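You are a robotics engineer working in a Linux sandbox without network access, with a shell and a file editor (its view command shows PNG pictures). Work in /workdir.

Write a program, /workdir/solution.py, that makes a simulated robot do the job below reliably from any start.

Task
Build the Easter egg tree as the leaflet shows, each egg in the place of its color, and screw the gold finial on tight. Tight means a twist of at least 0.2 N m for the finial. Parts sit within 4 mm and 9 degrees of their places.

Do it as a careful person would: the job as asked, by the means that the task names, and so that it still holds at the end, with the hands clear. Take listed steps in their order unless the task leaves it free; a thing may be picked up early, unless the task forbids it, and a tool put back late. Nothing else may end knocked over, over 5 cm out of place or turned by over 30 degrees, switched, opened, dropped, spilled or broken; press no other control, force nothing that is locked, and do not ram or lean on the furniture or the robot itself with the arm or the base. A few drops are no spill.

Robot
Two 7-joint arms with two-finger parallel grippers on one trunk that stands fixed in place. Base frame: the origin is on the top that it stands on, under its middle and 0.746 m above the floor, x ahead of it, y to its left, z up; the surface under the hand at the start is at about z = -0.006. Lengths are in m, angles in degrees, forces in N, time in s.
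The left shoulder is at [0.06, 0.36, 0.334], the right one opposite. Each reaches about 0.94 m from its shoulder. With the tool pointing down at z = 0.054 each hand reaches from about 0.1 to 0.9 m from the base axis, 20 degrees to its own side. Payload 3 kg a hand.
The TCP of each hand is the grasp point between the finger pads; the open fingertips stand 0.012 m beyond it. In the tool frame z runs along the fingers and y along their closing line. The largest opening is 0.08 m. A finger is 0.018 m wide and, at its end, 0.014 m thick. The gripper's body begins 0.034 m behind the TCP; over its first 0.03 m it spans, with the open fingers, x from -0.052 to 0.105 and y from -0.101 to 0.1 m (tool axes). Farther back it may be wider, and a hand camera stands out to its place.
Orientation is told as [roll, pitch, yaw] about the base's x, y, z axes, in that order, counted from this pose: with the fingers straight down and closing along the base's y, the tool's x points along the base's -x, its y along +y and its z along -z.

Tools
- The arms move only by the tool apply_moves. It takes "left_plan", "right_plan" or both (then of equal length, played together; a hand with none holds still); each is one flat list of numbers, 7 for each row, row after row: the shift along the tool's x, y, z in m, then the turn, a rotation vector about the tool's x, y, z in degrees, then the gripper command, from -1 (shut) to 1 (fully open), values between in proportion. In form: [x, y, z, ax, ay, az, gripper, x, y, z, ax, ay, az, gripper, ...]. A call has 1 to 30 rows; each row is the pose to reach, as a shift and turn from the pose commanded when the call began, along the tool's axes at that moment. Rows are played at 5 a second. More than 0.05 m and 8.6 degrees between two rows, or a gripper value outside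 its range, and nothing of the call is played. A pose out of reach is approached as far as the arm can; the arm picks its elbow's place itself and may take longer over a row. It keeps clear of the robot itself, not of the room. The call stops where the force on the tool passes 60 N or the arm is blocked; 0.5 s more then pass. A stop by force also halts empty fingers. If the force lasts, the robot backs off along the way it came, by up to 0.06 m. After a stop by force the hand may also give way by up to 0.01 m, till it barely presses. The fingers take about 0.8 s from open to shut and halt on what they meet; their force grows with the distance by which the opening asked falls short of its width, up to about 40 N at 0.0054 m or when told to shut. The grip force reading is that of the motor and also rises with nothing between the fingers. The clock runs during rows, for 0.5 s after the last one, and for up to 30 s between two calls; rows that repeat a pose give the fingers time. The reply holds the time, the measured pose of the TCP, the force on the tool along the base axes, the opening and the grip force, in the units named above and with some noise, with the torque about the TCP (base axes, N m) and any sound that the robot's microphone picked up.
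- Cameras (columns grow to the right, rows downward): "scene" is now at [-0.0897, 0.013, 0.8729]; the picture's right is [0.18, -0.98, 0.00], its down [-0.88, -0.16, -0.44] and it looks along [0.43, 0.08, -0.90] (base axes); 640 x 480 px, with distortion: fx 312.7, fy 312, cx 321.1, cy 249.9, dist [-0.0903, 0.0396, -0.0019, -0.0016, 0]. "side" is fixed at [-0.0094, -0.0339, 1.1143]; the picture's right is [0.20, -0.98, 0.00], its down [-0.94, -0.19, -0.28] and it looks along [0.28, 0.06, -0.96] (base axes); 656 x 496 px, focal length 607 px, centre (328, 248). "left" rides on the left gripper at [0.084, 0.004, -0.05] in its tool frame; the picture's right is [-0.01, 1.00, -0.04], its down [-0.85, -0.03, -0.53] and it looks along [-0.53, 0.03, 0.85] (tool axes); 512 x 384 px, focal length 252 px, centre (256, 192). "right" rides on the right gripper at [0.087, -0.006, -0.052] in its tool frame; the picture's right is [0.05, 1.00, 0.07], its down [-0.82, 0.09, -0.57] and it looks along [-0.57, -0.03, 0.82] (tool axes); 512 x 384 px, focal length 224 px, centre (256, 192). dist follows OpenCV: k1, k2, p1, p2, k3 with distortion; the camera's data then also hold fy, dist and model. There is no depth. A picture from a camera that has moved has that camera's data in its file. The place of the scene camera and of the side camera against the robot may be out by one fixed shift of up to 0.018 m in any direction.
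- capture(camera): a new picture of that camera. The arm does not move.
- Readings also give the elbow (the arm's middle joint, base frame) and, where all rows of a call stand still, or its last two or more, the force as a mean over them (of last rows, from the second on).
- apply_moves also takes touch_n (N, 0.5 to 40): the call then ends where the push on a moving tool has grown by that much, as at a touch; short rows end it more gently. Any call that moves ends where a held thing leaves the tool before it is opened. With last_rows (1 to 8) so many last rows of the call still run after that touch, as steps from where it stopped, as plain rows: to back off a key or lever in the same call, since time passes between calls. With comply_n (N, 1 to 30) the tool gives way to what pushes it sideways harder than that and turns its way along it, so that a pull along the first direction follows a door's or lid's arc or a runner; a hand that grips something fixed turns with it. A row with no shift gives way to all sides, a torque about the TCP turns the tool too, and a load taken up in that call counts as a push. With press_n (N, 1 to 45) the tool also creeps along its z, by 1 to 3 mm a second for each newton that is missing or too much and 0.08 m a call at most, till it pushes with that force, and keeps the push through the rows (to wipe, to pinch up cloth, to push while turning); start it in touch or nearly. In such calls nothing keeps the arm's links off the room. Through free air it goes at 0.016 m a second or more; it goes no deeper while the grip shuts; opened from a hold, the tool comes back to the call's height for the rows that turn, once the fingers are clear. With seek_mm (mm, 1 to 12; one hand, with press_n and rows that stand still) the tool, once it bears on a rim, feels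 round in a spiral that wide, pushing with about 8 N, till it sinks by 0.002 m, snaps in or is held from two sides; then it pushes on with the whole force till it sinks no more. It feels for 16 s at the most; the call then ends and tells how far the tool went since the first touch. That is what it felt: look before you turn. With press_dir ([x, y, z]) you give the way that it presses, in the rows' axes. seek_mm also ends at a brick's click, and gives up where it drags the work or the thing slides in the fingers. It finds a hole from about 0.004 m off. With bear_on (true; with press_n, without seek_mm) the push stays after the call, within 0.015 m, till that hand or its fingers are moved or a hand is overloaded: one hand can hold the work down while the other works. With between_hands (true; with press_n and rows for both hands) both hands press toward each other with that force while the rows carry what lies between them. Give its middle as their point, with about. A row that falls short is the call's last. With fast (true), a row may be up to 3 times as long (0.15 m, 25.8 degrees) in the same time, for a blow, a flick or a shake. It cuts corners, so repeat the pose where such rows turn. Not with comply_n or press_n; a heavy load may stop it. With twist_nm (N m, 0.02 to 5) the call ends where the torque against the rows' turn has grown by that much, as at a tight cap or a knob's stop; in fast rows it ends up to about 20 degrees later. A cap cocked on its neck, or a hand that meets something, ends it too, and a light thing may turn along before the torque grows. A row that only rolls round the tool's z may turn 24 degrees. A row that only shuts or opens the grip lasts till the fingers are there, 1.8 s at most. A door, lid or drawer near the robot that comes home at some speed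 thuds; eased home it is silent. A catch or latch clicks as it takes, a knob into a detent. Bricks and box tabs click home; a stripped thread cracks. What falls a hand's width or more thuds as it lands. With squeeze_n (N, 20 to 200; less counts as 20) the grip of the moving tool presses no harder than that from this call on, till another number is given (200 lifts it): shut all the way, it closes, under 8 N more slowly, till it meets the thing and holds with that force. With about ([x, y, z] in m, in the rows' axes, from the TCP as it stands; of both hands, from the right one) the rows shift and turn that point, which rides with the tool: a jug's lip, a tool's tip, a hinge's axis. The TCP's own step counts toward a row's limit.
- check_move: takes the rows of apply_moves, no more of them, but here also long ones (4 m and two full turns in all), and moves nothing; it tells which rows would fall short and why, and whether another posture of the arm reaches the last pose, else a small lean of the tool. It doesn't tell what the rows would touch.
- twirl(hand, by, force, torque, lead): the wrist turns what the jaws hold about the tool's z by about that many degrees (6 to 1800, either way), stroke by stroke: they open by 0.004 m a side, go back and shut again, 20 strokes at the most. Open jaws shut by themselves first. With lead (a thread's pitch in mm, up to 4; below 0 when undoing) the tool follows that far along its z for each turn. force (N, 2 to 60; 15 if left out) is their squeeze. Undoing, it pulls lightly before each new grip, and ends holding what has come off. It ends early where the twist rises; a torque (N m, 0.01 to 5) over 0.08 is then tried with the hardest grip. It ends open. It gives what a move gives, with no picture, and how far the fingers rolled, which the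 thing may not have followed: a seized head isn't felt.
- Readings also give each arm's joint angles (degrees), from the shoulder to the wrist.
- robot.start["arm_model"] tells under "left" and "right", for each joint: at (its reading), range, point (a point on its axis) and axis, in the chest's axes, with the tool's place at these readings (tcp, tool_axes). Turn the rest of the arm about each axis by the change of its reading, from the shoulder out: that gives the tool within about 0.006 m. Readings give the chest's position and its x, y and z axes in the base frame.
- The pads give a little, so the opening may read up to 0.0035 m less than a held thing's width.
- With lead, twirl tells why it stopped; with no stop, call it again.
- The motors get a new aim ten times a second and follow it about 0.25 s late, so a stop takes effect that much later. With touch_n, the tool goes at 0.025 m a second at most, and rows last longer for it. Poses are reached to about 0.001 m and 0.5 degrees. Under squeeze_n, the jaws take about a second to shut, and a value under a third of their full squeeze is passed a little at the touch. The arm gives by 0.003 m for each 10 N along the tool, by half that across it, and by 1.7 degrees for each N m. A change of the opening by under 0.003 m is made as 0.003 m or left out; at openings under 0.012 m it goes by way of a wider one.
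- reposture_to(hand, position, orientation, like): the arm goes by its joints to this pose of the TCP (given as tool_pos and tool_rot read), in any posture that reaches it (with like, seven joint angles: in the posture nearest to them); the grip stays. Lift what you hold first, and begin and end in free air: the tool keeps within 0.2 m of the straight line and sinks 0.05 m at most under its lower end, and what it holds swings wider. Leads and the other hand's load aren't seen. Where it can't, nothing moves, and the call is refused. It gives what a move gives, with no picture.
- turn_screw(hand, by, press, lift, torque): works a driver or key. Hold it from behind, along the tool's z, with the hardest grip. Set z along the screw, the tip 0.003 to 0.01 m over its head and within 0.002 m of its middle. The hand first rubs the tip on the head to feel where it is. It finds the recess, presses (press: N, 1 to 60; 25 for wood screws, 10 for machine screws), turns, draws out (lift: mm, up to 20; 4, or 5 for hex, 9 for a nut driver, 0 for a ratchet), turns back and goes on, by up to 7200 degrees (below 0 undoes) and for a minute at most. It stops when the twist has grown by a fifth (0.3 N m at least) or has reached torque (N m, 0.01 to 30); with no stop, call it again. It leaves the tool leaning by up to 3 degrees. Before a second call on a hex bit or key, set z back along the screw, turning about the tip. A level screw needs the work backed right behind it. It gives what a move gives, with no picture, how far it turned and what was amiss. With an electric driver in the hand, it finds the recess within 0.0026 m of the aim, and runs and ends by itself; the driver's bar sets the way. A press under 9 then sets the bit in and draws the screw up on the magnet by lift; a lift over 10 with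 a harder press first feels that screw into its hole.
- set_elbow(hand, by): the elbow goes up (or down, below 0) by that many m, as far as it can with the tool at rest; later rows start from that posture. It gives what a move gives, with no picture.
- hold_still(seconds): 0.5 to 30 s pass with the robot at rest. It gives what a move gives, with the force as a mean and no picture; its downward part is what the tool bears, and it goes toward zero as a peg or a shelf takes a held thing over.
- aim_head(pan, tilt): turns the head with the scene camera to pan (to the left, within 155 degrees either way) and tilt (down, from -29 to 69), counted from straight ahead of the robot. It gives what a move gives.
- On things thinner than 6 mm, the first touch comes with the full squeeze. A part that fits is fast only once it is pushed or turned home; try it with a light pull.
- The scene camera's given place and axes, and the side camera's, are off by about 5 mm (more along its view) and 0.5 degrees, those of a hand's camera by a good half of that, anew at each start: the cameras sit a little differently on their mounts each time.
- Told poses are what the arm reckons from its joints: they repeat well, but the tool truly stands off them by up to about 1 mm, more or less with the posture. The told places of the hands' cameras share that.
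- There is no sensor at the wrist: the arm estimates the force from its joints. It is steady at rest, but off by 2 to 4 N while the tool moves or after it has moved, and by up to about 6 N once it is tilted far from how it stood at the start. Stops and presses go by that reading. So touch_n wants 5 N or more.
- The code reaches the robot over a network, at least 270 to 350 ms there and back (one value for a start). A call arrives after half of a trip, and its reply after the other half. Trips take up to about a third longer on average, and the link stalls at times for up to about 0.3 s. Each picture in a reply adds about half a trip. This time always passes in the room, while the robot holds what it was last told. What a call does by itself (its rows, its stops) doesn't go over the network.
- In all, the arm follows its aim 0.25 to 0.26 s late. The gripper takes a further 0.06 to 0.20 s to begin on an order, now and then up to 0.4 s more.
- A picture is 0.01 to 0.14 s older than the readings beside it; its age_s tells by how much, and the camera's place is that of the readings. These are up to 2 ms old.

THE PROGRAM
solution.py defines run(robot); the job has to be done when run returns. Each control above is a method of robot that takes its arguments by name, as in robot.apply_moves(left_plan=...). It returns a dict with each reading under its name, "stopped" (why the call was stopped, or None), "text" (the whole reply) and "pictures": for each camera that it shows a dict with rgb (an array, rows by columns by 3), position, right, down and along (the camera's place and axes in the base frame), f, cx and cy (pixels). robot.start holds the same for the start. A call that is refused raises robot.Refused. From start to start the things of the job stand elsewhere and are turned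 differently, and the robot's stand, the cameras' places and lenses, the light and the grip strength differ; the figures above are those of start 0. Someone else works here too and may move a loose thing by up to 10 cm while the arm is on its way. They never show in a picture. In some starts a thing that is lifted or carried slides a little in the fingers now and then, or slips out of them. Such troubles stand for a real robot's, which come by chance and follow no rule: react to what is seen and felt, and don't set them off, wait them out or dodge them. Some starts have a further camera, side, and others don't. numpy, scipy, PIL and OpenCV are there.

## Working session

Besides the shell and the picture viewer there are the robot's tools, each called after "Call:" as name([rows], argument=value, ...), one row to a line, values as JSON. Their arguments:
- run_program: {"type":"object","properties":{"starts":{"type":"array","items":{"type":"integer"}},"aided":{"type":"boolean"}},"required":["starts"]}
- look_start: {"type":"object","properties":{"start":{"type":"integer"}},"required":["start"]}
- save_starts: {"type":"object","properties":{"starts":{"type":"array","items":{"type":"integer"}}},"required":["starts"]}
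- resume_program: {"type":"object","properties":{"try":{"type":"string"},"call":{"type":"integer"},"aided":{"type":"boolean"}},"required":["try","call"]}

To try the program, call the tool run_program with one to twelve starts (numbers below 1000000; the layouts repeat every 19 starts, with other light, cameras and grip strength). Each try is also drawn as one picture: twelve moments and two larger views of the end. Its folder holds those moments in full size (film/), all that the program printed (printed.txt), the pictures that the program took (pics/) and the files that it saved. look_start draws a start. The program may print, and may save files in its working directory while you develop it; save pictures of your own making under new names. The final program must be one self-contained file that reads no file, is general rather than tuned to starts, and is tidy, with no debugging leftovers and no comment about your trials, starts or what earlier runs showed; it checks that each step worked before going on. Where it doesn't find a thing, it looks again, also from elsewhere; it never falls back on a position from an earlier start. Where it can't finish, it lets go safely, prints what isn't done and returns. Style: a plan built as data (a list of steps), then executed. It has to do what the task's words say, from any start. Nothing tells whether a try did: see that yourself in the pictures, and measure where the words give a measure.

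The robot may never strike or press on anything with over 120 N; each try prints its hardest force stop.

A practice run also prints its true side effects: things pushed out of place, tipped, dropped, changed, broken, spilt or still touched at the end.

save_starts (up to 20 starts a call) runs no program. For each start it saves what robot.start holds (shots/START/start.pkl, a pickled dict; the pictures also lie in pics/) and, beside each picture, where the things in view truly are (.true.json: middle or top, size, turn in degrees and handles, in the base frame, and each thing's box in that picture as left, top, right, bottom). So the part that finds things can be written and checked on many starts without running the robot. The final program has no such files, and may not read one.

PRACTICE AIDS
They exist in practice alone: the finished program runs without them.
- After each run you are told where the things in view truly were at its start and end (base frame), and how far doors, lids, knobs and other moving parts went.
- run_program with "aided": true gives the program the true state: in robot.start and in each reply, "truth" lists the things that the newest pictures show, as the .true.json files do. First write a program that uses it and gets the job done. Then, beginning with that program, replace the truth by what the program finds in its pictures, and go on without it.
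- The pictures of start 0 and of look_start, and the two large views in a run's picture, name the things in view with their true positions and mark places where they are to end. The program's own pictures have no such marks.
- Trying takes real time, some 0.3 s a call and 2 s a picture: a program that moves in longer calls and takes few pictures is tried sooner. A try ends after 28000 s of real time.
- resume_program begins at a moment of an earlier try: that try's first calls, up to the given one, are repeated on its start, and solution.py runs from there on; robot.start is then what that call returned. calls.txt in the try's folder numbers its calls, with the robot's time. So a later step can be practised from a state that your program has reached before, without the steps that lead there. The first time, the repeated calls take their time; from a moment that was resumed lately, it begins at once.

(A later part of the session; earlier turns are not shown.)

```bash
cd /workdir && sed -n 1,300p src/p7_hands.py
```

```text
# ---------------------------------------------------------------- choosing how to take and to put

@dataclass(eq=False)
class Goal:
    """Where a thing is to be let go, and from how far above it comes down."""
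    pose: Pose
    rise: float
    on_tree: bool = False
    rigid: bool = False  # whether a round thing has to keep its turn about its own axis
    costs: dict = field(default_factory=dict)

    def seats(self, shape, hold):
        """The tool's poses that bring a held shape here."""
        if shape.kind == "branch":
            return [self.pose @ Pose(turn(EZ, yaw)) @ hold.inv for yaw in (0, 180)]
        if self.rigid:
            return [self.pose @ hold.inv]
        yaws = range(0, 360, 15) if self.pose.z[2] > 0.9 else heading(self.pose.z) + np.array([0, 180])
        leans = (0,) if self.on_tree or angle_between(hold.z, -EZ) < 25 else (0, 8, 16)
        return [self.tool(shape, hold, tool_axes(yaw), lean) for yaw in yaws for lean in leans]

    def tool(self, shape, hold, near, lean=20):
        """The tool's pose, turned least from the axes near, that brings a held shape here. On the ground it rights itself from a lean."""
        if shape.kind == "branch" or self.rigid:
            return min(self.seats(shape, hold), key=Pose(near).angle_to)
        R = swing(near @ hold.z, self.pose.z) @ near
        if self.on_tree:
            return Pose(R, self.pose.p - R @ hold.p)
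        R = Pose(R).toward(Pose(near), lean / max(Pose(R).angle_to(Pose(near)), lean, 1)).R
        return Pose(R, self.pose.p + (shape.depth_below(R @ hold.R) - shape.depth_below(self.pose.R)) * EZ - R @ hold.p)


@dataclass
class Way:
    """Poses for the tool to go through, the last being where the fingers shut or open."""
    arm: Arm
    path: list
    opening: float
    width: float
    onward: list = field(default_factory=list)
    posture: np.ndarray = None


def grips(shape, pose, anyhow):
    """(cost, tool pose, width between the fingers) for each way of gripping a shape; anyhow adds those unfit for mounting it."""
    if shape.kind == "branch":
        return branch_grips(shape, pose, anyhow)
    width, waist = 2 * shape.radius, pose(shape.waist * EZ)
    if pose.z[2] > 0.95:
        found = [(lift / 6, Pose(tool_axes(yaw, tilt), waist + lift * MM * EZ), width)
                 for yaw in range(0, 360, 15) for tilt in range(-30, 61, 10) for lift in (2, 5.5)]
    else:
        found = [((lift + along) / 8, Pose(tool_axes(heading(pose.z) + yaw, tilt), waist + (lift * EZ + along * pose.z) * MM), width)
                 for yaw in (0, 180) for tilt in range(-35, 61, 5) for lift in (1.5, 3.5, 5.5) for along in (0, 5)]
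    return found + (skew_grips(shape, pose) if anyhow else [])


def branch_grips(shape, pose, anyhow):
    """Grips across a branch's bar or a round end, or from any side on a peg."""
    (radius, _, top), (bar, end, peg) = shape.peg, shape.radius * np.array([1.13, 1.75, 0.37])
    spots = [(out / 0.08, out, bar) for out in np.arange(0.026, radius - 0.02, 0.007)] + [(3 if anyhow else 9, radius, end)]
    leans = [(cost, tool_axes(180, tilt)) for cost, tilt in ((0.4, 0), (0.1, -10), (0.1, -20), (1.2, -30), (1, -40))]
    leans += [(0.5, tool_axes(0, tilt)) for tilt in (40, 50, 60) if anyhow]
    found = [(cost + more + lift / 8, Pose(axes, (out, 0, lift * MM)), width)
             for cost, out, width in spots for more, axes in leans for lift in (2, 5, 8, 10)]
    if anyhow and pose.z[2] > 0:
        found += [(8, Pose(tool_axes(yaw), (radius, 0, top + 13.5 * MM)), peg) for yaw in range(0, 360, 30)]
    up = turn(EX, 0 if pose.z[2] > 0 else 180)
    return [(cost, pose @ Pose(up @ turn(EZ, side)) @ grip, width) for cost, grip, width in found for side in (0, 180)]


def skew_grips(shape, pose):
    """Grips of a round shape from any side, for where there is little room."""
    skin, found = pose(shape.skin), []
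    for skew, roll in itertools.product(range(0, 180, 15), (0, -12, 12)):
        frame = turn(EZ, heading(pose.z) + skew) @ turn(EX, roll)
        across = skin @ frame[:, 1]
        middle = np.mean([skin[np.abs(across - end) < 1.5 * MM].mean(0) for end in (across.min(), across.max())], axis=0)
        askew = min(1, 2 * abs(frame[:, 1] @ pose.z))
        for flip, tilt in itertools.product((0, 180), range(-30, 71, 10)):
            R = frame @ tool_axes(flip, tilt)
            for lift, back in (0.5, 0), (3, 0), (5.5, 0), (2, 6.5):
                cost = abs(roll) / 6 + (1 + 2 * askew) * (1 + lift / 8 + back / 4)
                found.append((cost, Pose(R, middle + (lift * EZ - back * R[:, 2]) * MM), round(np.ptp(across), 3)))
    return found


def crowding(gaps, least, ample):
    """The cost of clearances: none where they are ample, endless below the least."""
    return np.where(gaps < least, np.inf, 2.5 * np.maximum(0, 1 - gaps / ample) ** 2).sum(-1)


class Planner:
    LEAST, AMPLE = np.array([3, 0]) * MM, np.array([22, 8]) * MM  # round the hand's body and round the fingers
    HARD = 8  # the cost from which a way counts as cramped

    def __init__(self, bench, arms, reserved=NO_BALLS):
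        self.bench, self.arms, self.reserved = bench, arms, reserved

    def best_way(self, thing, options, paths, sequel=None):
        """The cheapest Way among (cost, arm, last pose, width) options.

        paths gives the (cost, path, onward poses, load) that lead to a last pose, and sequel the cost of what comes after.
        """
        around = self.bench.obstacles([thing], ground=False) + Obstacles(balls=[self.reserved])
        ground, sifted = self.bench.ground(), []
        spare = 0 if thing.state == "held" else 0.8 * MM
        least = self.LEAST + spare
        for arm, width in {(option[1], option[3]): None for option in options}:
            costs, poses = zip(*[(cost, pose) for cost, whose, pose, wide in options if whose is arm and wide == width])
            R, p = stacked(poses)
            costs = costs + arm.misgivings(R, p)
            under_body = arm.hand.body_gap(R, p, ground) - MM
            for extra, opening in (0, width + 14 * MM), (0.7, width + 6.5 * MM):
                high = np.nonzero(np.minimum(under_body, arm.hand.finger_gap(R, p, ground, opening)) > 0.5 * MM + spare)[0]
                if len(high):
                    tight = crowding(arm.hand_gaps(R[high], p[high], around, opening)[:, :2], least, self.AMPLE)
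                    sifted += [(costs[k] + extra + more, arm, poses[k], opening, width) for k, more in zip(high, tight)]

        def look_ahead(arm, last, _, width):
            return sequel(arm, last, width) if sequel else 0, None

        def judge(arm, last, opening, width):
            for cost, path, onward, load in paths(arm, last):
                gaps = arm.hand_gaps(*stacked(densify(path + onward, 0.012)), around, opening, load)
                if (gaps[:, :2] >= least).all() and gaps[:, 2].min() >= min(gaps[-1, 2], 0) - MM:
                    found = arm.posture_for(path + onward, around + ground)
                    there = arm.hand_gaps(*stacked([last]), around, opening)[0]
                    cost += np.subtract(*crowding(np.array([gaps.min(0), there])[:, :2], least, self.AMPLE))
                    return found and (cost + found[0], Way(arm, path, opening, width, onward, found[1]))
            return None

        return cheapest(sifted, look_ahead, judge)

    def to_take(self, thing, goal=None, pose=None, arms=None, yaw=0.0):
        """(cost, Way) for taking a thing so that it can be put at the goal, or be turned by yaw where it is; or None."""
        pose = pose or thing.pose

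        def paths(arm, grip):
            load = placed(grip.inv @ pose, thing.shape.balls) if thing.state != "built" else NO_BALLS
            for cost, lift, away in (0, 14, -grip.z), (0.2, 14, EZ), (1, 2, unit(-grip.z * (1, 1, 0.02))):
                path = [grip.shifted(lift * MM * EZ + 0.055 * away), grip.shifted(lift * MM * EZ), grip]
                yield cost, path, [tool.turned_about(pose.p, turn(EZ, yaw)) for tool in path[::-1] if yaw], load

        def cost_to_put(arm, grip, width, exact=False):
            hold = grip.inv @ pose
            along = hold.inv.p[0 if thing.kind == "branch" else 2]
            key = arm.side, round(abs(along) / 0.004), *np.round(20 * (hold.R.ravel() if goal.rigid else hold.z))
            if exact or key not in goal.costs:
                goal.costs[key] = (self.to_put(arm, thing, hold, width, goal) or (np.inf,))[0]
            return goal.costs[key]

        ways = grips(thing.shape, pose, anyhow=not (goal and goal.on_tree))
        if goal and not goal.rigid:
            ways = [way for way in ways if abs(way[1].y @ pose.z) < 0.24]
        if not ways:
            return None
        tools, itself = stacked([way[1] for way in ways]), Obstacles(balls=[placed(pose, thing.shape.balls)])
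        options = [(cost + 0.3 * arm.parked, arm, grip, width) for arm in arms or self.arms
                   for (cost, grip, width), gap in zip(ways, arm.hand.body_gap(*tools, itself)) if gap > 3 * MM]
        while True:
            found = self.best_way(thing, options, paths, goal and cost_to_put)
            if not (found and goal) or np.isfinite(cost_to_put(found[1].arm, found[1].path[-1], found[1].width, exact=True)):
                return found

    def to_put(self, arm, thing, hold, width, goal):
        """(cost, Way) for putting a held thing at the goal, or None."""
        def paths(arm, seat):
            above = seat.shifted(goal.rise * EZ)
            for cost, away in (0, -seat.z), (0.5, EZ):
                looks = [above.shifted(0.05 * away + aside * seat.y) for aside in ((0.022, -0.018) if goal.on_tree else (0,))]
                yield cost, [*looks, above, seat], [seat.shifted(0.06 * away)], NO_BALLS

        options = []
        for seat in goal.seats(thing.shape, hold):
            tilt = np.degrees(np.arctan2(seat.x[2], -seat.z[2]))
            liked, allowed = {"egg": (30, 75), "bead": (0, 36), "finial": (0, 3), "branch": (-15, 40)}[thing.kind]
            if not goal.on_tree or abs(tilt - liked) < allowed:
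                lean = angle_between(seat.R @ hold.z, goal.pose.z)
                options.append((abs(tilt - liked) / 25 if goal.on_tree else abs(tilt) / 60 + lean / 10, arm, seat, width))
        return self.best_way(thing, options, paths)

    def free_spots(self, thing, count=8, shunned=NO_BALLS):
        """Places on the mat or the table with room round them, the best first."""
        bench = self.bench
        points = lattice(bench.mat, (-0.28, -0.44), (0.15, 0.44), 0.015).reshape(-1, 3)
        points[:, 2] = bench.floor(points)
        around = bench.obstacles([thing], ground=False) + Obstacles(balls=[swollen(fixed_parts(self.arms), 0.08), shunned])
        flat = np.ptp(bench.floor(points[:, None] + 0.03 * circle(8)), axis=1) == 0
        points = points[flat & (around.gap(points + 0.008 * EZ) > 0.022) & (length(points - bench.stand.pose.p) > 0.2)]
        off_mat = 1.5 if thing.kind == "bead" else 0.3  # a bead hardly shows on the bare table
        cost = (length(points - thing.pose.p) + 2 * np.abs(points[:, 1]) + off_mat * (points[:, 2] < bench.mat.p[2])
                - 30 * np.minimum(around.gap(points + 0.05 * EZ), 0.08))
        points, chosen = points[np.argsort(cost)], []
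        while len(points) and len(chosen) < count:
            chosen.append(points[0])
            points = points[length(points - points[0]) > 0.07]
        return chosen

    def has_room(self, thing, pose):
        balls = placed(pose, thing.shape.balls)
        around, under = (obstacles.gap(balls[:, :3]) - balls[:, 3]
                         for obstacles in (self.bench.obstacles([thing], ground=False), self.bench.ground()))
        return around.min() > 3 * MM and under.min() > -3 * MM

    def to_set_aside(self, thing, goal, shunned):
        """A Way to take a thing and a Goal on free ground, from where it is easier to bring to the goal; or None."""
        def standing_up():
            for spot, yaw in itertools.product(spots, (90, 0, 45, 135) if thing.kind == "branch" else (0,)):
                standing = resting(thing.shape, spot, turn(EZ, yaw))
                if self.has_room(thing, standing.pose) and self.to_take(thing, goal, standing.pose):
                    if found := self.to_take(thing, standing):
                        yield *found, standing

        def as_it_lies():
            for spot, yaw in itertools.product(spots[:4], range(0, 360, 60)):
                lying = resting(thing.shape, spot, turn(EZ, yaw) @ thing.pose.R, rigid=True)
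                later = self.to_take(thing, resting(thing.shape, spot, np.eye(3)), lying.pose)
                if later and later[0] < self.HARD and (found := self.to_take(thing, lying)):
                    yield found[0] + 2, found[1], lying

        spots = self.free_spots(thing, shunned=shunned)
        choices = list(itertools.islice(standing_up(), 1))
        if not thing.upright and not (choices and choices[0][0] < self.HARD):
            choices += itertools.islice(as_it_lies(), 1)
        return min(choices, key=lambda choice: choice[0])[1:] if choices else None


def resting(shape, spot, R, rigid=False):
    return Goal(Pose(R, spot + shape.depth_below(R) * EZ), 14 * MM, rigid=rigid)


# ---------------------------------------------------------------- taking and putting

class Handler:
    """Moves one thing at a time, and knows how to get the hand clear at any moment."""

    SQUEEZE = {"branch": 40, "bead": 30, "egg": 30, "finial": 30}
    NUDGES = np.vstack([np.zeros((2, 3)), 1.3 * MM * circle(5), 2.4 * MM * circle(7)])

    def __init__(self, eyes, planner):
        self.eyes, self.finder, self.planner = eyes, eyes.finder, planner
        self.arm = self.way = self.thing = self.hold = self.width = self.lay = None
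        self.way_out = []

    def follow(self, arm, thing, path):
        """Looks at the thing that is to be taken, and carries the path over to where it is seen."""
        before, picture = thing.pose, self.eyes.capture(arm)
        self.finder.check_neighbours(thing, picture)
        if not self.finder.look_again(thing, picture) or length(thing.pose.p - before.p) > 7 * MM:
            raise Trouble(f"the {thing.name} is not where it was")
        if self.eyes.bench.having("lost"):
            raise Trouble("something nearby is not where it was")
        axis = 0 if thing.kind == "branch" else 2
        yaw = heading(thing.pose.R[:, axis]) - heading(before.R[:, axis]) if abs(before.R[2, axis]) < 0.9 else 0
        return [pose.turned_about(before.p, turn(EZ, yaw)).shifted(thing.pose.p - before.p) for pose in path]

    def take(self, thing, way):
        self.arm = arm = way.arm
        self.way = way
        arm.open_to(way.opening)
        arm.travel(way.posture)
        path = self.follow(arm, thing, way.path)
        for k in 1, 2:
            self.way_out = path[:k][::-1]
            if arm.feel(path[k], touch=8) and length(arm.tool.p - path[2].p) > 2 * MM:
                thing.state = "lost"
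                raise Trouble(f"the hand met something on its way to the {thing.name}")
        path = self.follow(arm, thing, path)
        arm.trim(path[2])
        arm.shut(self.SQUEEZE[thing.kind])
        if not -5 * MM < arm.width - way.width < 2.5 * MM:
            thing.state = "lost"
            arm.open_to(way.opening)
            raise Trouble(f"the fingers did not close on the {thing.name}")
        hold = arm.tool.inv @ thing.pose
        if hold.angle_to(squared(thing.shape, hold)) < 11:
            hold = squared(thing.shape, hold)
        self.thing, self.width, self.lay, thing.state = thing, way.width, thing.pose, "held"
        self.set_hold(hold)
        self.withdraw()

    def set_hold(self, hold):
        self.hold, self.arm.load = hold, placed(hold, self.thing.shape.balls)

    def withdraw(self):
        poses, self.way_out = self.way_out, []
        if poses:
            self.arm.move(*poses, step=0.014)

    def look_past_load(self):
        """A picture, after measuring in it how the held thing sits now."""
        arm, thing = self.arm, self.thing
        picture = self.eyes.capture(arm)
        thing.pose = arm.tool @ self.hold
        if not self.finder.in_hand(thing, picture, arm.tool):
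            print(f"The {thing.name} is hard to make out in the hand.")
        self.set_hold(arm.tool.inv @ thing.pose)
        return picture
```

```bash
cd /workdir && sed -n 301,520p src/p7_hands.py
```

```text
    def approach(self, goal, sight):
        """Brings the held thing near the goal, which sight corrects from the pictures. Gives the Way and the true seat."""
        arm, thing = self.arm, self.thing
        for _ in range(4):
            found = self.planner.to_put(arm, thing, self.hold, self.width, goal)
            if not found:
                break
            self.way = way = found[1]
            arm.travel(way.posture)
            pictures = []
            for k, pose in enumerate(way.path[:-2]):
                if k:
                    arm.move(pose)
                pictures.append(self.look_past_load())
            if sight:
                goal.pose = sight(pictures)
            seat = goal.tool(thing.shape, self.hold, way.path[-1].R)
            if seat.angle_to(way.path[-1]) < 4 and length(seat.p - way.path[-1].p) < 4 * MM:
                return way, seat
        raise Trouble(f"the {thing.name} cannot be put down as it sits in the hand")

    def lower(self, goal, sight=None, slack=3 * MM, tries=1):
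        """Lowers the held thing till it bears, at most slack above the goal. Gives the Way."""
        arm = self.arm
        for nudge in self.NUDGES[:tries]:
            way, seat = self.approach(goal, sight)
            above = seat.shifted(nudge + goal.rise * EZ)
            self.way_out = [above, way.path[-3]]
            arm.move(above.shifted(5 * MM * EZ), above, step=0.014)
            arm.trim(above)
            heights = [goal.rise - 18 * MM, 0] if self.thing.kind == "branch" and goal.on_tree else [0]
            if all(self.sinks(goal, seat, height, slack) for height in heights):
                return way
            self.withdraw()
        raise Trouble(f"the {self.thing.name} does not go down to its place")

    def sinks(self, goal, seat, height, slack):
        """Feels down to a height over the seat; tells whether the hand got there and the thing went along."""
        arm, thing, before = self.arm, self.thing, self.hold
        depth = arm.tool.p[2] - seat.p[2] - height + 2 * MM
        arm.feel(arm.aim.shifted(-depth * EZ), touch=8 if thing.kind == "branch" else 6, step=0.005 if goal.rise > 0.03 else 0.002)
        thing.pose = arm.tool @ before
        if arm.tool.p[2] - seat.p[2] - height > slack:
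            return False
        if goal.on_tree:
            self.look_past_load()
        return (arm.tool.R @ (self.hold.p - before.p))[2] < slack + MM and angle_between(self.hold.z, before.z) < 12

    def let_go(self, way, state):
        arm, thing = self.arm, self.thing
        self.thing, self.way, thing.state, arm.load = None, None, state, NO_BALLS
        self.way_out = [arm.aim.shifted(way.onward[0].p - way.path[-1].p)]
        arm.open_to(way.opening)
        self.withdraw()

    def put_down(self, goal):
        """Sets the held thing on the ground, and sees how it has come to rest."""
        thing = self.thing
        self.let_go(self.lower(goal, slack=6 * MM), "lost")
        picture = self.eyes.capture(self.arm)
        found = self.finder.recognise(thing.shape, goal.pose(thing.shape.waist * EZ), [picture], thing.colour) \
            if thing.kind != "branch" else self.finder.fit(thing, [picture], leeway(3, 3))
        if found.support > 0.5:
            thing.pose, thing.state = found.pose, "loose"
        self.eyes.search()

    def set_aside(self, thing, goal=None):
        """Moves a thing to where it is easier to take, or else one of the things that hem it in."""
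        room = 0.12 + thing.shape.reach
        near = [other for other in self.eyes.bench.having("loose")
                if other is not thing and other.kind != "branch" and length(other.pose.p - thing.pose.p) < room]
        near.sort(key=lambda other: length(other.pose.p - thing.pose.p))
        for moved, later, shunned in [(thing, goal, NO_BALLS), *((other, None, [(*thing.pose.p, room)]) for other in near)]:
            found = self.planner.to_take(moved) and self.planner.to_set_aside(moved, later, shunned)
            if found:
                self.take(moved, found[0])
                return self.put_down(found[1])
            if thing.doubt():
                break
        raise Trouble(f"the {thing.name} cannot be taken as it seems to lie")

    def fetch(self, things, goal):
        """Takes whichever of these things is easiest to bring to the goal, moving it first if need be."""
        for _ in range(6):
            loose = [thing for thing in things if thing.state == "loose"]
            ways = [(*found, thing) for thing in loose if (found := self.planner.to_take(thing, goal))]
            if ways:
                _, way, thing = min(ways, key=lambda entry: entry[0])
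                return self.take(thing, way)
            if not loose:
                raise Trouble("the part for it is not to be found")
            self.set_aside(min(loose, key=lambda thing: (self.planner.to_take(thing) or (99,))[0] - 2 * thing.upright), goal)
        raise Trouble("the part does not come to stand so that it can be taken")

    def blame(self):
        """Notes the way on which the trouble arose, so that another one is preferred next time."""
        if self.way:
            self.way.arm.failures.append(self.way.path[-1])
        self.way = None

    def get_clear(self):
        """Backs the hand out from wherever it is, and sets down what it still holds."""
        thing = self.thing
        try:
            self.withdraw()
            if thing and len(self.arm.load):
                self.put_down(self.nearest_rest())
        finally:
            if self.thing and not len(self.arm.load):
                self.thing, thing.state, thing.pose = None, "lost", self.arm.tool @ self.hold

    def nearest_rest(self):
        """A Goal on free ground for the held thing: standing, or else as it lay, or else as it hangs under the hand."""
        thing, spots = self.thing, self.planner.free_spots(self.thing, 14)
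        options = [(rank / 3, resting(thing.shape, spot, np.eye(3))) for rank, spot in enumerate(spots)]
        options += [(cost + rank / 3, resting(thing.shape, spot, turn(EZ, yaw) @ R, rigid=True))
                    for cost, R in ((3, self.lay.R), (12, DOWN @ self.hold.R))
                    for rank, spot in enumerate(spots) for yaw in range(0, 360, 45)]

        def judge(goal):
            found = self.planner.has_room(thing, goal.pose) and self.planner.to_put(self.arm, thing, self.hold, self.width, goal)
            return found and (found[0], goal)

        best = cheapest(options, judge, near_enough=2.5)
        if not best:
            raise Trouble(f"there is no room to set the {thing.name} down")
        return best[1]

    def give_up(self):
        """Lowers what the hand still holds, just where it is, till it bears; and lets go."""
        if self.thing:
            arm, above = self.arm, self.arm.aim
            arm.feel(above.shifted((self.eyes.bench.floor(above.p) - above.p[2]) * EZ))
            self.let_go(Way(arm, [arm.aim], self.width + 14 * MM, self.width, [above]), "lost")


class Screwing:
    """Turns a finial that the hand holds on its stud, stroke by stroke."""

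    LEAD = 1.25 * MM / 360
    FREE, TIGHT, HARDEST = 0.15, 0.3, 0.75  # N m; tight is more than is asked, since the readings are rough
    FEWEST, MOST = 2.5 * 360, 8 * 360  # degrees after which a well started thread comes tight
    PULL, PULLS = 16, 10  # degrees of a slow stroke, and how many of them draw the stack together
    DRAGS = (-0.5, 0.5, 1.5, 2.5)  # degrees by which each branch is set ahead, as tightening drags it round on the stand

    def __init__(self, arm, centre):
        self.arm, self.centre, self.height, self.width = arm, centre, arm.tool.p[2], arm.width
        self.turned = 0.0

    def grip_again(self, sense, room):
        """Shuts the fingers, after rolling them back if the wrist has less room than that."""
        arm = self.arm
        sunk = np.clip(self.turned * self.LEAD, 0, 7 * MM)
        centred = Pose(swing(arm.aim.z, -EZ) @ arm.aim.R, (*self.centre[:2], self.height - sunk))
        if length(centred.p - arm.aim.p) > 0.3 * MM or centred.angle_to(arm.aim) > 0.3:
            arm.play([centred])
        if arm.roll_room(sense) < room:
            arm.roll(self.centre, -sense * arm.roll_room(-sense))
        arm.shut(200)
        if abs(arm.width - self.width) > 3 * MM:
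            raise Trouble("the finial has left the stud")

    def stroke(self, degrees, **options):
        self.turned += self.arm.roll(self.centre, degrees, degrees * self.LEAD, **options)

    def release(self):
        """Opens the fingers, and gives the twist that they bore."""
        bearing = self.arm.twist()
        self.arm.open_to(self.width + 12 * MM)
        return bearing - self.arm.twist()

    def pull(self):
        """A short slow stroke, no harder than is good for the thread. Gives its twist, read at rest; the fingers end open."""
        idle = self.arm.twist()
        for _ in range(4):
            if self.arm.twist() - idle < self.HARDEST:
                self.stroke(self.PULL / 4)
        return self.release()

    def tighten(self):
        """Tells whether the finial has run down its thread and come tight. It is spun for as long as it runs freely."""
        twists = [0.0]
        while len(twists) < 45 and self.turned < self.MOST:
            if len(twists) > 1:
                self.grip_again(1, self.PULL if twists[-1] > self.FREE else 120)
            if twists[-1] <= self.FREE:
                self.stroke(self.arm.roll_room(1), twist_nm=self.TIGHT)
            twists.append(self.pull())
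            drawn = sum(twist > self.FREE for twist in twists[-self.PULLS - 2:]) >= self.PULLS
            firm = twists[-1] > self.TIGHT or min(twists[-6:]) > 0.8 * self.TIGHT
            if drawn and firm or twists[-2] > self.FREE and twists[-1] > self.HARDEST:
                print(f"The finial takes {twists[-1]:.2f} N m after {self.turned / 360:.1f} turns.")
                return self.turned > self.FEWEST
        return False

    def undo(self):
        """Turns the finial off its thread again. The fingers end shut on it."""
        self.turned = min(self.turned, 6 * 360)
        while self.turned > -90:
            self.release()
            self.grip_again(-1, 120)
            self.stroke(-self.arm.roll_room(-1))
```

```bash
cd /workdir && cat src/p8_job.py; cat dev/debug.py dev/st.py
```

```text
# ---------------------------------------------------------------- building the tree

@dataclass(eq=False)
class Step:
    """One entry of the plan: the action, the parts that would do, and their seat on the stand or on an earlier step's part."""
    text: str
    action: object
    parts: list = field(default_factory=list)
    seat: Pose = None
    on: "Step" = None
    vital: bool = False  # whether the later steps depend on it
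    thing: Thing = None
    done: bool = False


class Builder:
    TRIES = 6
    SQUARE = 2.2  # degrees within which a branch counts as straight

    def __init__(self, robot):
        self.robot = robot
        self.arms = [Arm(robot, side) for side in SIDES]
        self.arms[0].other, self.arms[1].other = self.arms[::-1]
        self.eyes = Eyes(robot, self.arms)
        self.bench = self.finder = self.planner = self.handler = None
        self.plan = []

    def prepare(self):
        """Surveys the bench, reads the leaflet and draws up the plan."""
        pictures = self.eyes.survey()
        self.bench, self.finder = self.eyes.bench, self.eyes.finder
        self.plan = make_plan(self.bench.kit, self.eyes.read_leaflet(pictures))
        self.bench.things = list(dict.fromkeys(thing for step in self.plan for thing in step.parts))
        self.finder.find_lost(pictures)
        self.eyes.search()
        self.planner = Planner(self.bench, self.arms)
        self.handler = Handler(self.eyes, self.planner)

    def carry_out(self):
        for k, step in enumerate(self.plan):
            if all(earlier.done for earlier in self.plan[:k] if earlier.vital):
                self.attempt(step)

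    def attempt(self, step):
        """Carries out a step. After a trouble it looks anew at how things stand, and tries again."""
        for tried in range(self.TRIES):
            try:
                self.handler.get_clear()
                pictures = self.measure_tree() if tried else []
                missing = step.thing and step.thing.state == "lost" and step.action is not Builder.screw_on
                if not (missing and self.sits(step, pictures)):
                    self.eyes.search()
                    step.action(self, step)
                step.done = True
            except Exception as trouble:
                print(f"To {step.text}: {trouble}.")
                self.handler.blame()
            if step.done:
                break
        return step.done

    def finish(self):
        """Lets go, brings the hands clear and tells what is not done."""
        chores = [self.handler.get_clear, self.handler.give_up] if self.handler else []
        for chore in chores + [arm.park for arm in self.arms]:
            try:
                chore()
            except Exception as trouble:
                print(f"To come clear: {trouble}.")
        undone = [step.text for step in self.plan if not step.done] if self.plan else ["build the tree"]
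        print("Not done: " + "; ".join(undone) if undone else "The tree is built and its finial is tight.")

    # -- where things belong, and whether they are there

    def place(self, step):
        """Where a step's part belongs, as the tree stands now."""
        place = self.bench.stand.pose @ step.seat
        if step.on and step.on.thing.kind == "branch":
            branch = step.on.thing
            pegs = branch.pose([branch.shape.peg, branch.shape.peg * (-1, 1, 1)])
            place.p = min(pegs, key=lambda peg: length(peg - place.p)) + step.parts[0].shape.foot * EZ
        return place

    def askew(self, step):
        """By how many degrees a step's branch is turned from its place."""
        return wrap(heading(step.thing.pose.x) - heading(self.place(step).x), 180)

    def sight_post(self, pictures):
        """Corrects the tree's place by the stand, or by the top bead once the post is hidden."""
        stand = self.bench.stand
        beads = sorted((thing for thing in self.bench.having("built") if thing.kind == "bead"), key=lambda bead: -bead.pose.p[2])
        for mark in [beads[0], stand] if len(beads) == len(Kit.PEG_RADII) else [stand, *beads]:
            found = self.finder.fit(mark, pictures, leeway((2, 2, 0.6), 0))
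            if found.support > Finder.SURE:
                return self.bench.move_tree(found.pose.p - mark.pose.p)
        raise Trouble("the tree is not where it was")

    def sight_branch(self, branch, pictures, degrees=1.5):
        found = self.finder.fit(branch, pictures, leeway((1.2, 1.2, 0.8), (0.4, 0.4, degrees)))
        if found.support > Finder.SURE:
            branch.pose = found.pose
        return found.support > Finder.SURE

    def measure_tree(self):
        """Looks at the tree from several sides, and measures where it stands and how it is turned. Gives the pictures."""
        stand, arm = self.bench.stand, min(self.arms, key=lambda arm: arm.parked)
        pictures = self.eyes.round_tree(arm, 0.11, 0.27, 50, (90, 40, -20))
        for ring in range(7):
            found = max((self.finder.fit(stand, pictures, leeway((6, 6, 0.5), 0), stand.pose.shifted(shift))
                         for shift in circle(6 * ring + 1) * ring * 0.018), key=Fit.evidence)
            if found.support > Finder.SURE + 0.1:
                self.bench.move_tree(found.pose.p - stand.pose.p)
                break
        branches = [thing for thing in self.bench.having("built") if thing.kind == "branch"]
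        if branches:
            lowest = branches[0]
            found = max((self.finder.fit(lowest, pictures, leeway(1, (0.3, 0.3, 3)), lowest.pose @ Pose(turn(EZ, yaw)))
                         for yaw in range(-48, 49, 8)), key=Fit.evidence)
            yaw = wrap(heading(found.pose.x) - heading(lowest.pose.x))
            if found.support > Finder.SURE:
                self.bench.move_tree(yaw=yaw)
        for branch in branches:
            self.sight_branch(branch, pictures, 4)
        return pictures

    def sits(self, step, pictures):
        """Whether the pictures show a step's part in its place; None if they do not show enough of that place."""
        thing, place = step.thing, self.place(step)
        degrees, yaws = ((1.5, 1.5, 3), range(-30, 31, 5)) if thing.kind == "branch" else ((2, 2, 0), [0])
        found = max((self.finder.fit(thing, pictures, leeway((1.5, 1.5, 2), degrees), place @ Pose(turn(EZ, yaw))) for yaw in yaws),
                    key=Fit.evidence)
        if found.count < 25:
            return None
        if found.support < Finder.SURE or length(found.pose.p - place.p) > 3.5 * MM or angle_between(found.pose.z, place.z) > 8:
            return False
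        yaw = wrap(heading(found.pose.x) - heading(place.x))
        thing.pose, thing.state = place @ Pose(turn(EZ, yaw)), "built"
        return True

    def confirm(self, step, pictures=()):
        """Whether a step's part is in its place, by these pictures or else by more. If not, the part is lost."""
        if not (self.sits(step, pictures) or self.sits(step, self.measure_tree())):
            step.thing.state = "lost"
        return step.thing.state == "built"

    # -- the actions

    def clear_ground(self, _):
        """Moves away what the growing tree would cover or put out of reach."""
        tree = np.vstack([placed(self.bench.stand.pose @ step.seat, step.parts[0].shape.balls) for step in self.plan if step.seat])
        shade = Obstacles(balls=[tree * (1, 1, 0, 1)])
        for thing in self.bench.things:
            if thing.kind != "branch" and thing.state == "loose":
                now, later = ((Planner(self.bench, self.arms, balls).to_take(thing) or (99,))[0] for balls in (NO_BALLS, tree))
                if later > max(3, now + 1) or shade.gap(thing.pose.p[None] * (1, 1, 0))[0] < 0.04:
                    self.handler.set_aside(thing)

    def mount(self, step, goal, sight, slack):
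        self.handler.fetch(step.parts, goal)
        step.thing = self.handler.thing
        return self.handler.lower(goal, sight, slack, tries=7)

    def leave(self, step, way):
        self.handler.let_go(way, "lost")
        step.thing.pose, step.thing.state = self.place(step), "built"
        if not self.confirm(step, [self.eyes.capture(way.arm)]):
            raise Trouble(f"the {step.thing.name} is not seen in its place")

    def over_post(self, step, height):
        """A Goal on the post at this height, and a sight for it."""
        def sight(pictures):
            self.sight_post(pictures)
            return self.bench.stand.pose @ seat

        seat = Pose(step.seat.R, height * EZ)
        rise = self.bench.kit.stand.top + step.parts[0].shape.foot + 5 * MM - height
        return Goal(self.bench.stand.pose @ seat, rise, on_tree=True), sight

    def thread_branch(self, step):
        self.leave(step, self.mount(step, *self.over_post(step, step.seat.p[2]), slack=4 * MM))

    def straighten(self, step):
        """Turns a branch back that has swung on the post as it was let go."""
        branch = step.on.thing
        if abs(self.askew(step.on)) > self.SQUARE:
            with self.branch_held([branch], self.arms, -self.askew(step.on)) as arm:
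                arm.feel(arm.aim.turned_about(branch.pose.p, turn(EZ, -self.askew(step.on))), touch=8)
            if not self.confirm(step.on, [self.eyes.capture(arm)]):
                step.on.done = False
                self.attempt(step.on)
            if abs(self.askew(step.on)) > self.SQUARE:
                raise Trouble(f"the {branch.name} is still askew")

    def thread_bead(self, step):
        """The bead is led down the post as far as the hand's palm allows, and slides the rest."""
        height = max(step.seat.p[2], self.bench.kit.stand.top - 28 * MM)
        self.leave(step, self.mount(step, *self.over_post(step, height), slack=5 * MM))

    def set_egg(self, step):
        def sight(pictures):
            if not self.sight_branch(step.on.thing, pictures):
                self.sight_post(pictures)
            return self.place(step)

        goal = Goal(self.place(step), Kit.PEG * self.bench.kit.mm + 4 * MM, on_tree=True)
        self.leave(step, self.mount(step, goal, sight, slack=3 * MM))

    def screw_on(self, step):
        """A finial that does not come tight as it should is taken off again, to be started anew."""
        goal, sight = self.over_post(step, step.seat.p[2] + 6 * self.bench.kit.mm)
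        way = self.mount(step, goal, sight, slack=3 * MM)
        screwing, staying_on = Screwing(way.arm, step.thing.pose.p), False
        try:
            with self.tree_held(way.arm.other):
                staying_on = True
                step.done = screwing.tighten()
                if not step.done:
                    screwing.undo()
                    staying_on = False
                    raise Trouble("the finial does not run down its thread")
        finally:
            if staying_on:
                step.thing.pose = self.place(step)
                self.handler.let_go(way, "built" if step.done else "lost")
        self.measure_tree()

    @contextmanager
    def tree_held(self, arm):
        """Holds the tree by the end of a low branch, so that it does not turn with the finial."""
        turner, load = arm.other, arm.other.load
        turner.staying, turner.load = True, np.vstack([ball_ring(0.085, z, 0.032, 18) for z in (-0.062, -0.12)])
        try:
            with self.branch_held([thing for thing in self.bench.having("built") if thing.kind == "branch"][:2], [arm]):
                yield
        finally:
            turner.staying, turner.load = False, load

    @contextmanager
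    def branch_held(self, branches, arms, yaw=0.0):
        """Grips whichever of these branches on the tree is easiest to get at, with room to turn it by yaw. Gives the arm."""
        ways = [(*found, branch) for branch in branches if (found := self.planner.to_take(branch, arms=arms, yaw=yaw))]
        if not ways:
            raise Trouble("no free hand can reach the branch to hold it")
        _, way, branch = min(ways, key=lambda entry: entry[0])
        arm, before, self.handler.way = way.arm, branch.pose, way
        arm.open_to(way.opening)
        arm.travel(way.posture)
        self.sight_branch(branch, [self.eyes.capture(arm)], 2)
        start, near, grip = (branch.pose @ before.inv @ pose for pose in way.path)
        try:
            if arm.feel(near, touch=8) or arm.feel(grip, touch=8):
                raise Trouble(f"the hand met something on its way to the {branch.name}")
            arm.trim(grip)
            arm.shut(30)
            if abs(arm.width - way.width) > 5 * MM:
                raise Trouble(f"the fingers did not close on the {branch.name}")
            yield arm
            start, near = (arm.aim @ grip.inv @ pose for pose in (start, near))
        finally:
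            arm.open_to(way.opening)
            arm.move(near, start, step=0.014)

    def inspect(self, _):
        """A last look at every part; an egg that is not in its place is set again."""
        pictures = self.measure_tree()
        for step in self.plan:
            if step.action is Builder.straighten:
                step.done = abs(self.askew(step.on)) < 9
            elif step.done and step.thing and self.sits(step, pictures) is False and not self.confirm(step):
                step.done = False
                if step.action is Builder.set_egg:
                    self.attempt(step)


def make_plan(kit, layout):
    """The steps in the leaflet's order. The layout gives each branch's heading on the sheet and its eggs' colours."""
    def seat(height, yaw=0.0, out=0.0):
        return Pose(turn(EZ, yaw), (height * EZ + out * level(yaw)) * kit.mm)

    beads = [Thing("bead", kit.bead, WOOD) for _ in layout]
    eggs = [Thing(colour_name(colour) + " egg", kit.egg, colour) for _, colours in layout for colour in colours]
    frame, trimming = [], []
    for tier, (size, shape, (drawn, colours)) in enumerate(zip(("longest", "long", "short", "shortest"), kit.branches, layout)):
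        yaw, top = drawn - 90 + Screwing.DRAGS[tier], Kit.COLLAR + tier * Kit.PITCH + Kit.BAR
        branch = Step(f"thread on the {size} branch", Builder.thread_branch, [Thing(size + " branch", shape, WHITE)],
                      seat(top - Kit.BAR / 2, yaw), vital=True)
        bead = Step(f"thread a bead on the {size} branch", Builder.thread_bead, beads, seat(top + kit.bead.foot / kit.mm), vital=True)
        frame += [branch, Step(f"straighten the {size} branch", Builder.straighten, on=branch), bead]
        for end, colour in zip((0, 180), colours):
            trimming.append(Step(f"set the {colour_name(colour)} egg on the {size} branch", Builder.set_egg,
                                 [egg for egg in eggs if hue_gap(egg.colour, colour) < 20],
                                 seat(top + kit.egg.foot / kit.mm, yaw + end, Kit.PEG_RADII[tier]), on=branch))
    finial = Step("screw the finial on tight", Builder.screw_on, [Thing("finial", kit.finial, GOLD)],
                  seat(Kit.COLLAR + len(layout) * Kit.PITCH + kit.finial.foot / kit.mm), vital=True)
    return [Step("clear the ground round the stand", Builder.clear_ground), *frame, finial, *trimming,
            Step("look the tree over", Builder.inspect)]


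def run(robot):
    builder = Builder(robot)
    try:
        builder.prepare()
        builder.carry_out()
    except Exception as trouble:
        print(f"Cannot go on: {trouble}.")
    builder.finish()

# ---- development wrapper
import builtins,traceback
_run=run; _print=builtins.print; SPY=[None]; BUILD=[None]
import sys
def print(*a):
    _print(*a); log('PRINT',*a)
    if sys.exc_info()[0] not in (None,Trouble): log('BUG',traceback.format_exc()); _print('BUG',traceback.format_exc())
def _f(v,k=1000,n=1): return np.round(np.asarray(v)*k,n).tolist()
def true_of(t):
    if t.pose is None or not SPY[0].truth: return ''
    c=t.pose((0,0,(t.shape.top-t.shape.foot)/2)); U=[u for u in SPY[0].truth if t.kind in u['name'] and (t.kind in('bead','stand') or u['name'].split()[0]==t.name.split()[0])]
    if not U: return ''
    u=min(U,key=lambda u:length(c-u['centre'])); return 'ERR %s tilt %.0f/%s'%(_f(c-u['centre']),angle_between(t.pose.z,EZ),u['tilt'])+(' yaw %.1f/%s'%(heading(t.pose.x),u['yaw']) if t.kind=='branch' else '')
def hook(cls,name,after,before=None):
    old=getattr(cls,name)
    def new(s,*a,**k):
        t0=time.time(); b=before and before(s,*a,**k); r=old(s,*a,**k); after(s,a,k,r,time.time()-t0,b); return r
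    setattr(cls,name,new)
def state(B):
    tag=SPY[0].n
    keep=[(o,o.robot) for o in [B,B.eyes,*B.arms]]
    for o,_ in keep: o.robot=None
    import types
    class P(pickle.Pickler):
        def persistent_id(s,o):
            if isinstance(o,(type,types.FunctionType)) and getattr(o,'__module__',None)==Builder.__module__: return o.__qualname__
    try: P(open('state_%d.pkl'%tag,'wb')).dump(B)
    except Exception as e: log('no state',e)
    for o,r in keep: o.robot=r
def load_state(path):
    class U(pickle.Unpickler):
        def persistent_load(s,n): return eval(n,globals())
    return U(open(path,'rb')).load()
def _step(s,step):
    BUILD[0]=s; SPY[0].tag=step.text; log('==== STEP',step.text,'call',SPY[0].n); state(s)
hook(Builder,'attempt',lambda s,a,k,r,t,b:log('==== done' if r else '==== FAILED',a[0].text,'%.0fs'%t,true_of(a[0].thing) if a[0].thing else ''),_step)
hook(Builder,'prepare',lambda s,a,k,r,t,b:[log('scale',s.bench.kit.scale,'stand',_f(s.bench.stand.pose.p),heading(s.bench.mat.x),'%.0fs'%t)]+[log('  ',x.name,x.state,x.pose and _f(x.pose.p),true_of(x)) for x in s.bench.things])
hook(Finder,'fit',lambda s,a,k,r,t,b:(len(a)<4 or r.support>0.3) and len(a[1]) and log('    fit',a[0].name,'sup %.2f n %d'%(r.support,r.count),'d',_f(r.pose.p-b.p),'%.1f'%r.pose.angle_to(b)),lambda s,*a,**k:a[3] if len(a)>3 else a[0].pose)
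hook(Finder,'in_hand',lambda s,a,k,r,t,b:log('    in hand',r,'sup %.2f/%.2f'%(LAST[0].support,max(f.support for f in LAST[1:])),'d',_f((a[0].pose.p-b.p)@a[2].R),_f(rotvec(a[0].pose.R@b.R.T)@a[2].R,57.3),true_of(a[0]),'%.1fs'%t),lambda s,*a:LAST.clear() or a[0].pose)
hook(Finder,'find_lost',lambda s,a,k,r,t,b:log('  find_lost',r,'%.1fs'%t,[(x.name,x.state,x.pose and _f(x.pose.p),true_of(x)) for x in b][:3]),lambda s,*a:s.bench.having('lost'))
hook(Planner,'to_take',lambda s,a,k,r,t,b:log('  to_take',a[0].name,'ghost' if len(a)>2 else '',r and (round(float(r[0]),2),r[1].arm.side,_f(r[1].path[-1].p),'tilt %.0f'%np.degrees(np.arcsin(r[1].path[-1].x[2]))),'%.1fs'%t))
hook(Handler,'approach',lambda s,a,k,r,t,b:log('  seat',_f(r[1].p),'goal',_f(a[0].pose.p)))
hook(Builder,'sits',lambda s,a,k,r,t,b:log('  sits',a[0].thing.name,r))
LAST=[None]; _fit=fit
def fit(*a,**k):
    LAST.append(_fit(*a,**k)); del LAST[:-60]; return LAST[-1]
def patch_state(B):
    for a in B.arms: a.trail=getattr(a,'trail',[]); a.failures=getattr(a,'failures',[]); a.hand=Hand(a.told_mount,a.side); a.linkage.owners=np.concatenate([np.full(len(balls), link) for link, balls in a.linkage.bulk])
Builder.TRIES=4
ASKEW=False
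if ASKEW:
    _op=Builder.over_post
    def _over(s,step,height):
        import dataclasses,random
        if step.action is Builder.thread_branch:
            a=random.choice((-1,1))*random.uniform(4,8); log('ASKEW',a); step=dataclasses.replace(step,seat=step.seat@Pose(turn(EZ,a)))
        return _op(s,step,height)
    Builder.over_post=_over
RESUME=None
def run(robot):
    robot=SPY[0]=Spy(robot); t0=time.time()
    try:
        if RESUME:
            B=load_state(RESUME); robot.n=int(RESUME.split('_')[-1][:-4])
            for o in [B,B.eyes,*B.arms]: o.robot=robot
            patch_state(B)
            B.plan,full=[s for s in B.plan],B.plan
            for step in full:
                if not step.done and not B.attempt(step) and step.vital: break
            B.finish()
        else: _run(robot)
        B=BUILD[0]
        if B and robot.truth:
            robot.capture(camera='scene')
            for s in B.plan:
                if s.thing: log('FINAL',s.text,s.thing.state,true_of(s.thing))
    except Exception: log(traceback.format_exc()); raise
    finally:
        pickle.dump(dict(start=robot.start,shots=robot.shots),open('shots.pkl','wb')); import resource; print('wall %.0f robot %.0f calls %d rss %d'%(time.time()-t0,robot.wall,robot.n,resource.getrusage(0).ru_maxrss/1000))
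"""load a saved Builder state offline"""
import pickle,time,glob,sys,os
for f in sorted(glob.glob('/workdir/src/p*.py')): exec(compile(open(f).read(),f,'exec'))
np.set_printoptions(suppress=True,linewidth=200,precision=3)
def load_state(path):
    class U(pickle.Unpickler):
        def persistent_load(s,n): return eval(n,globals())
    B=U(open('/workdir/runs/'+path,'rb')).load()
    for a in B.arms: a.failures=getattr(a,'failures',[])
    return B
def shots(run): return pickle.load(open('/workdir/runs/%s/shots.pkl'%run,'rb'))['shots']
class Rb: pass
def shot(B,s):
    rb=Rb(); B.eyes.robot=rb; rb.capture=lambda camera:{'pictures':{camera:s['data']}}
    a=B.arms[SIDES.index(s['cam'])]; a.width=s['width']; p=B.eyes.capture(a); p.truth=s['truth']; p.tool=a.tool; return p
```

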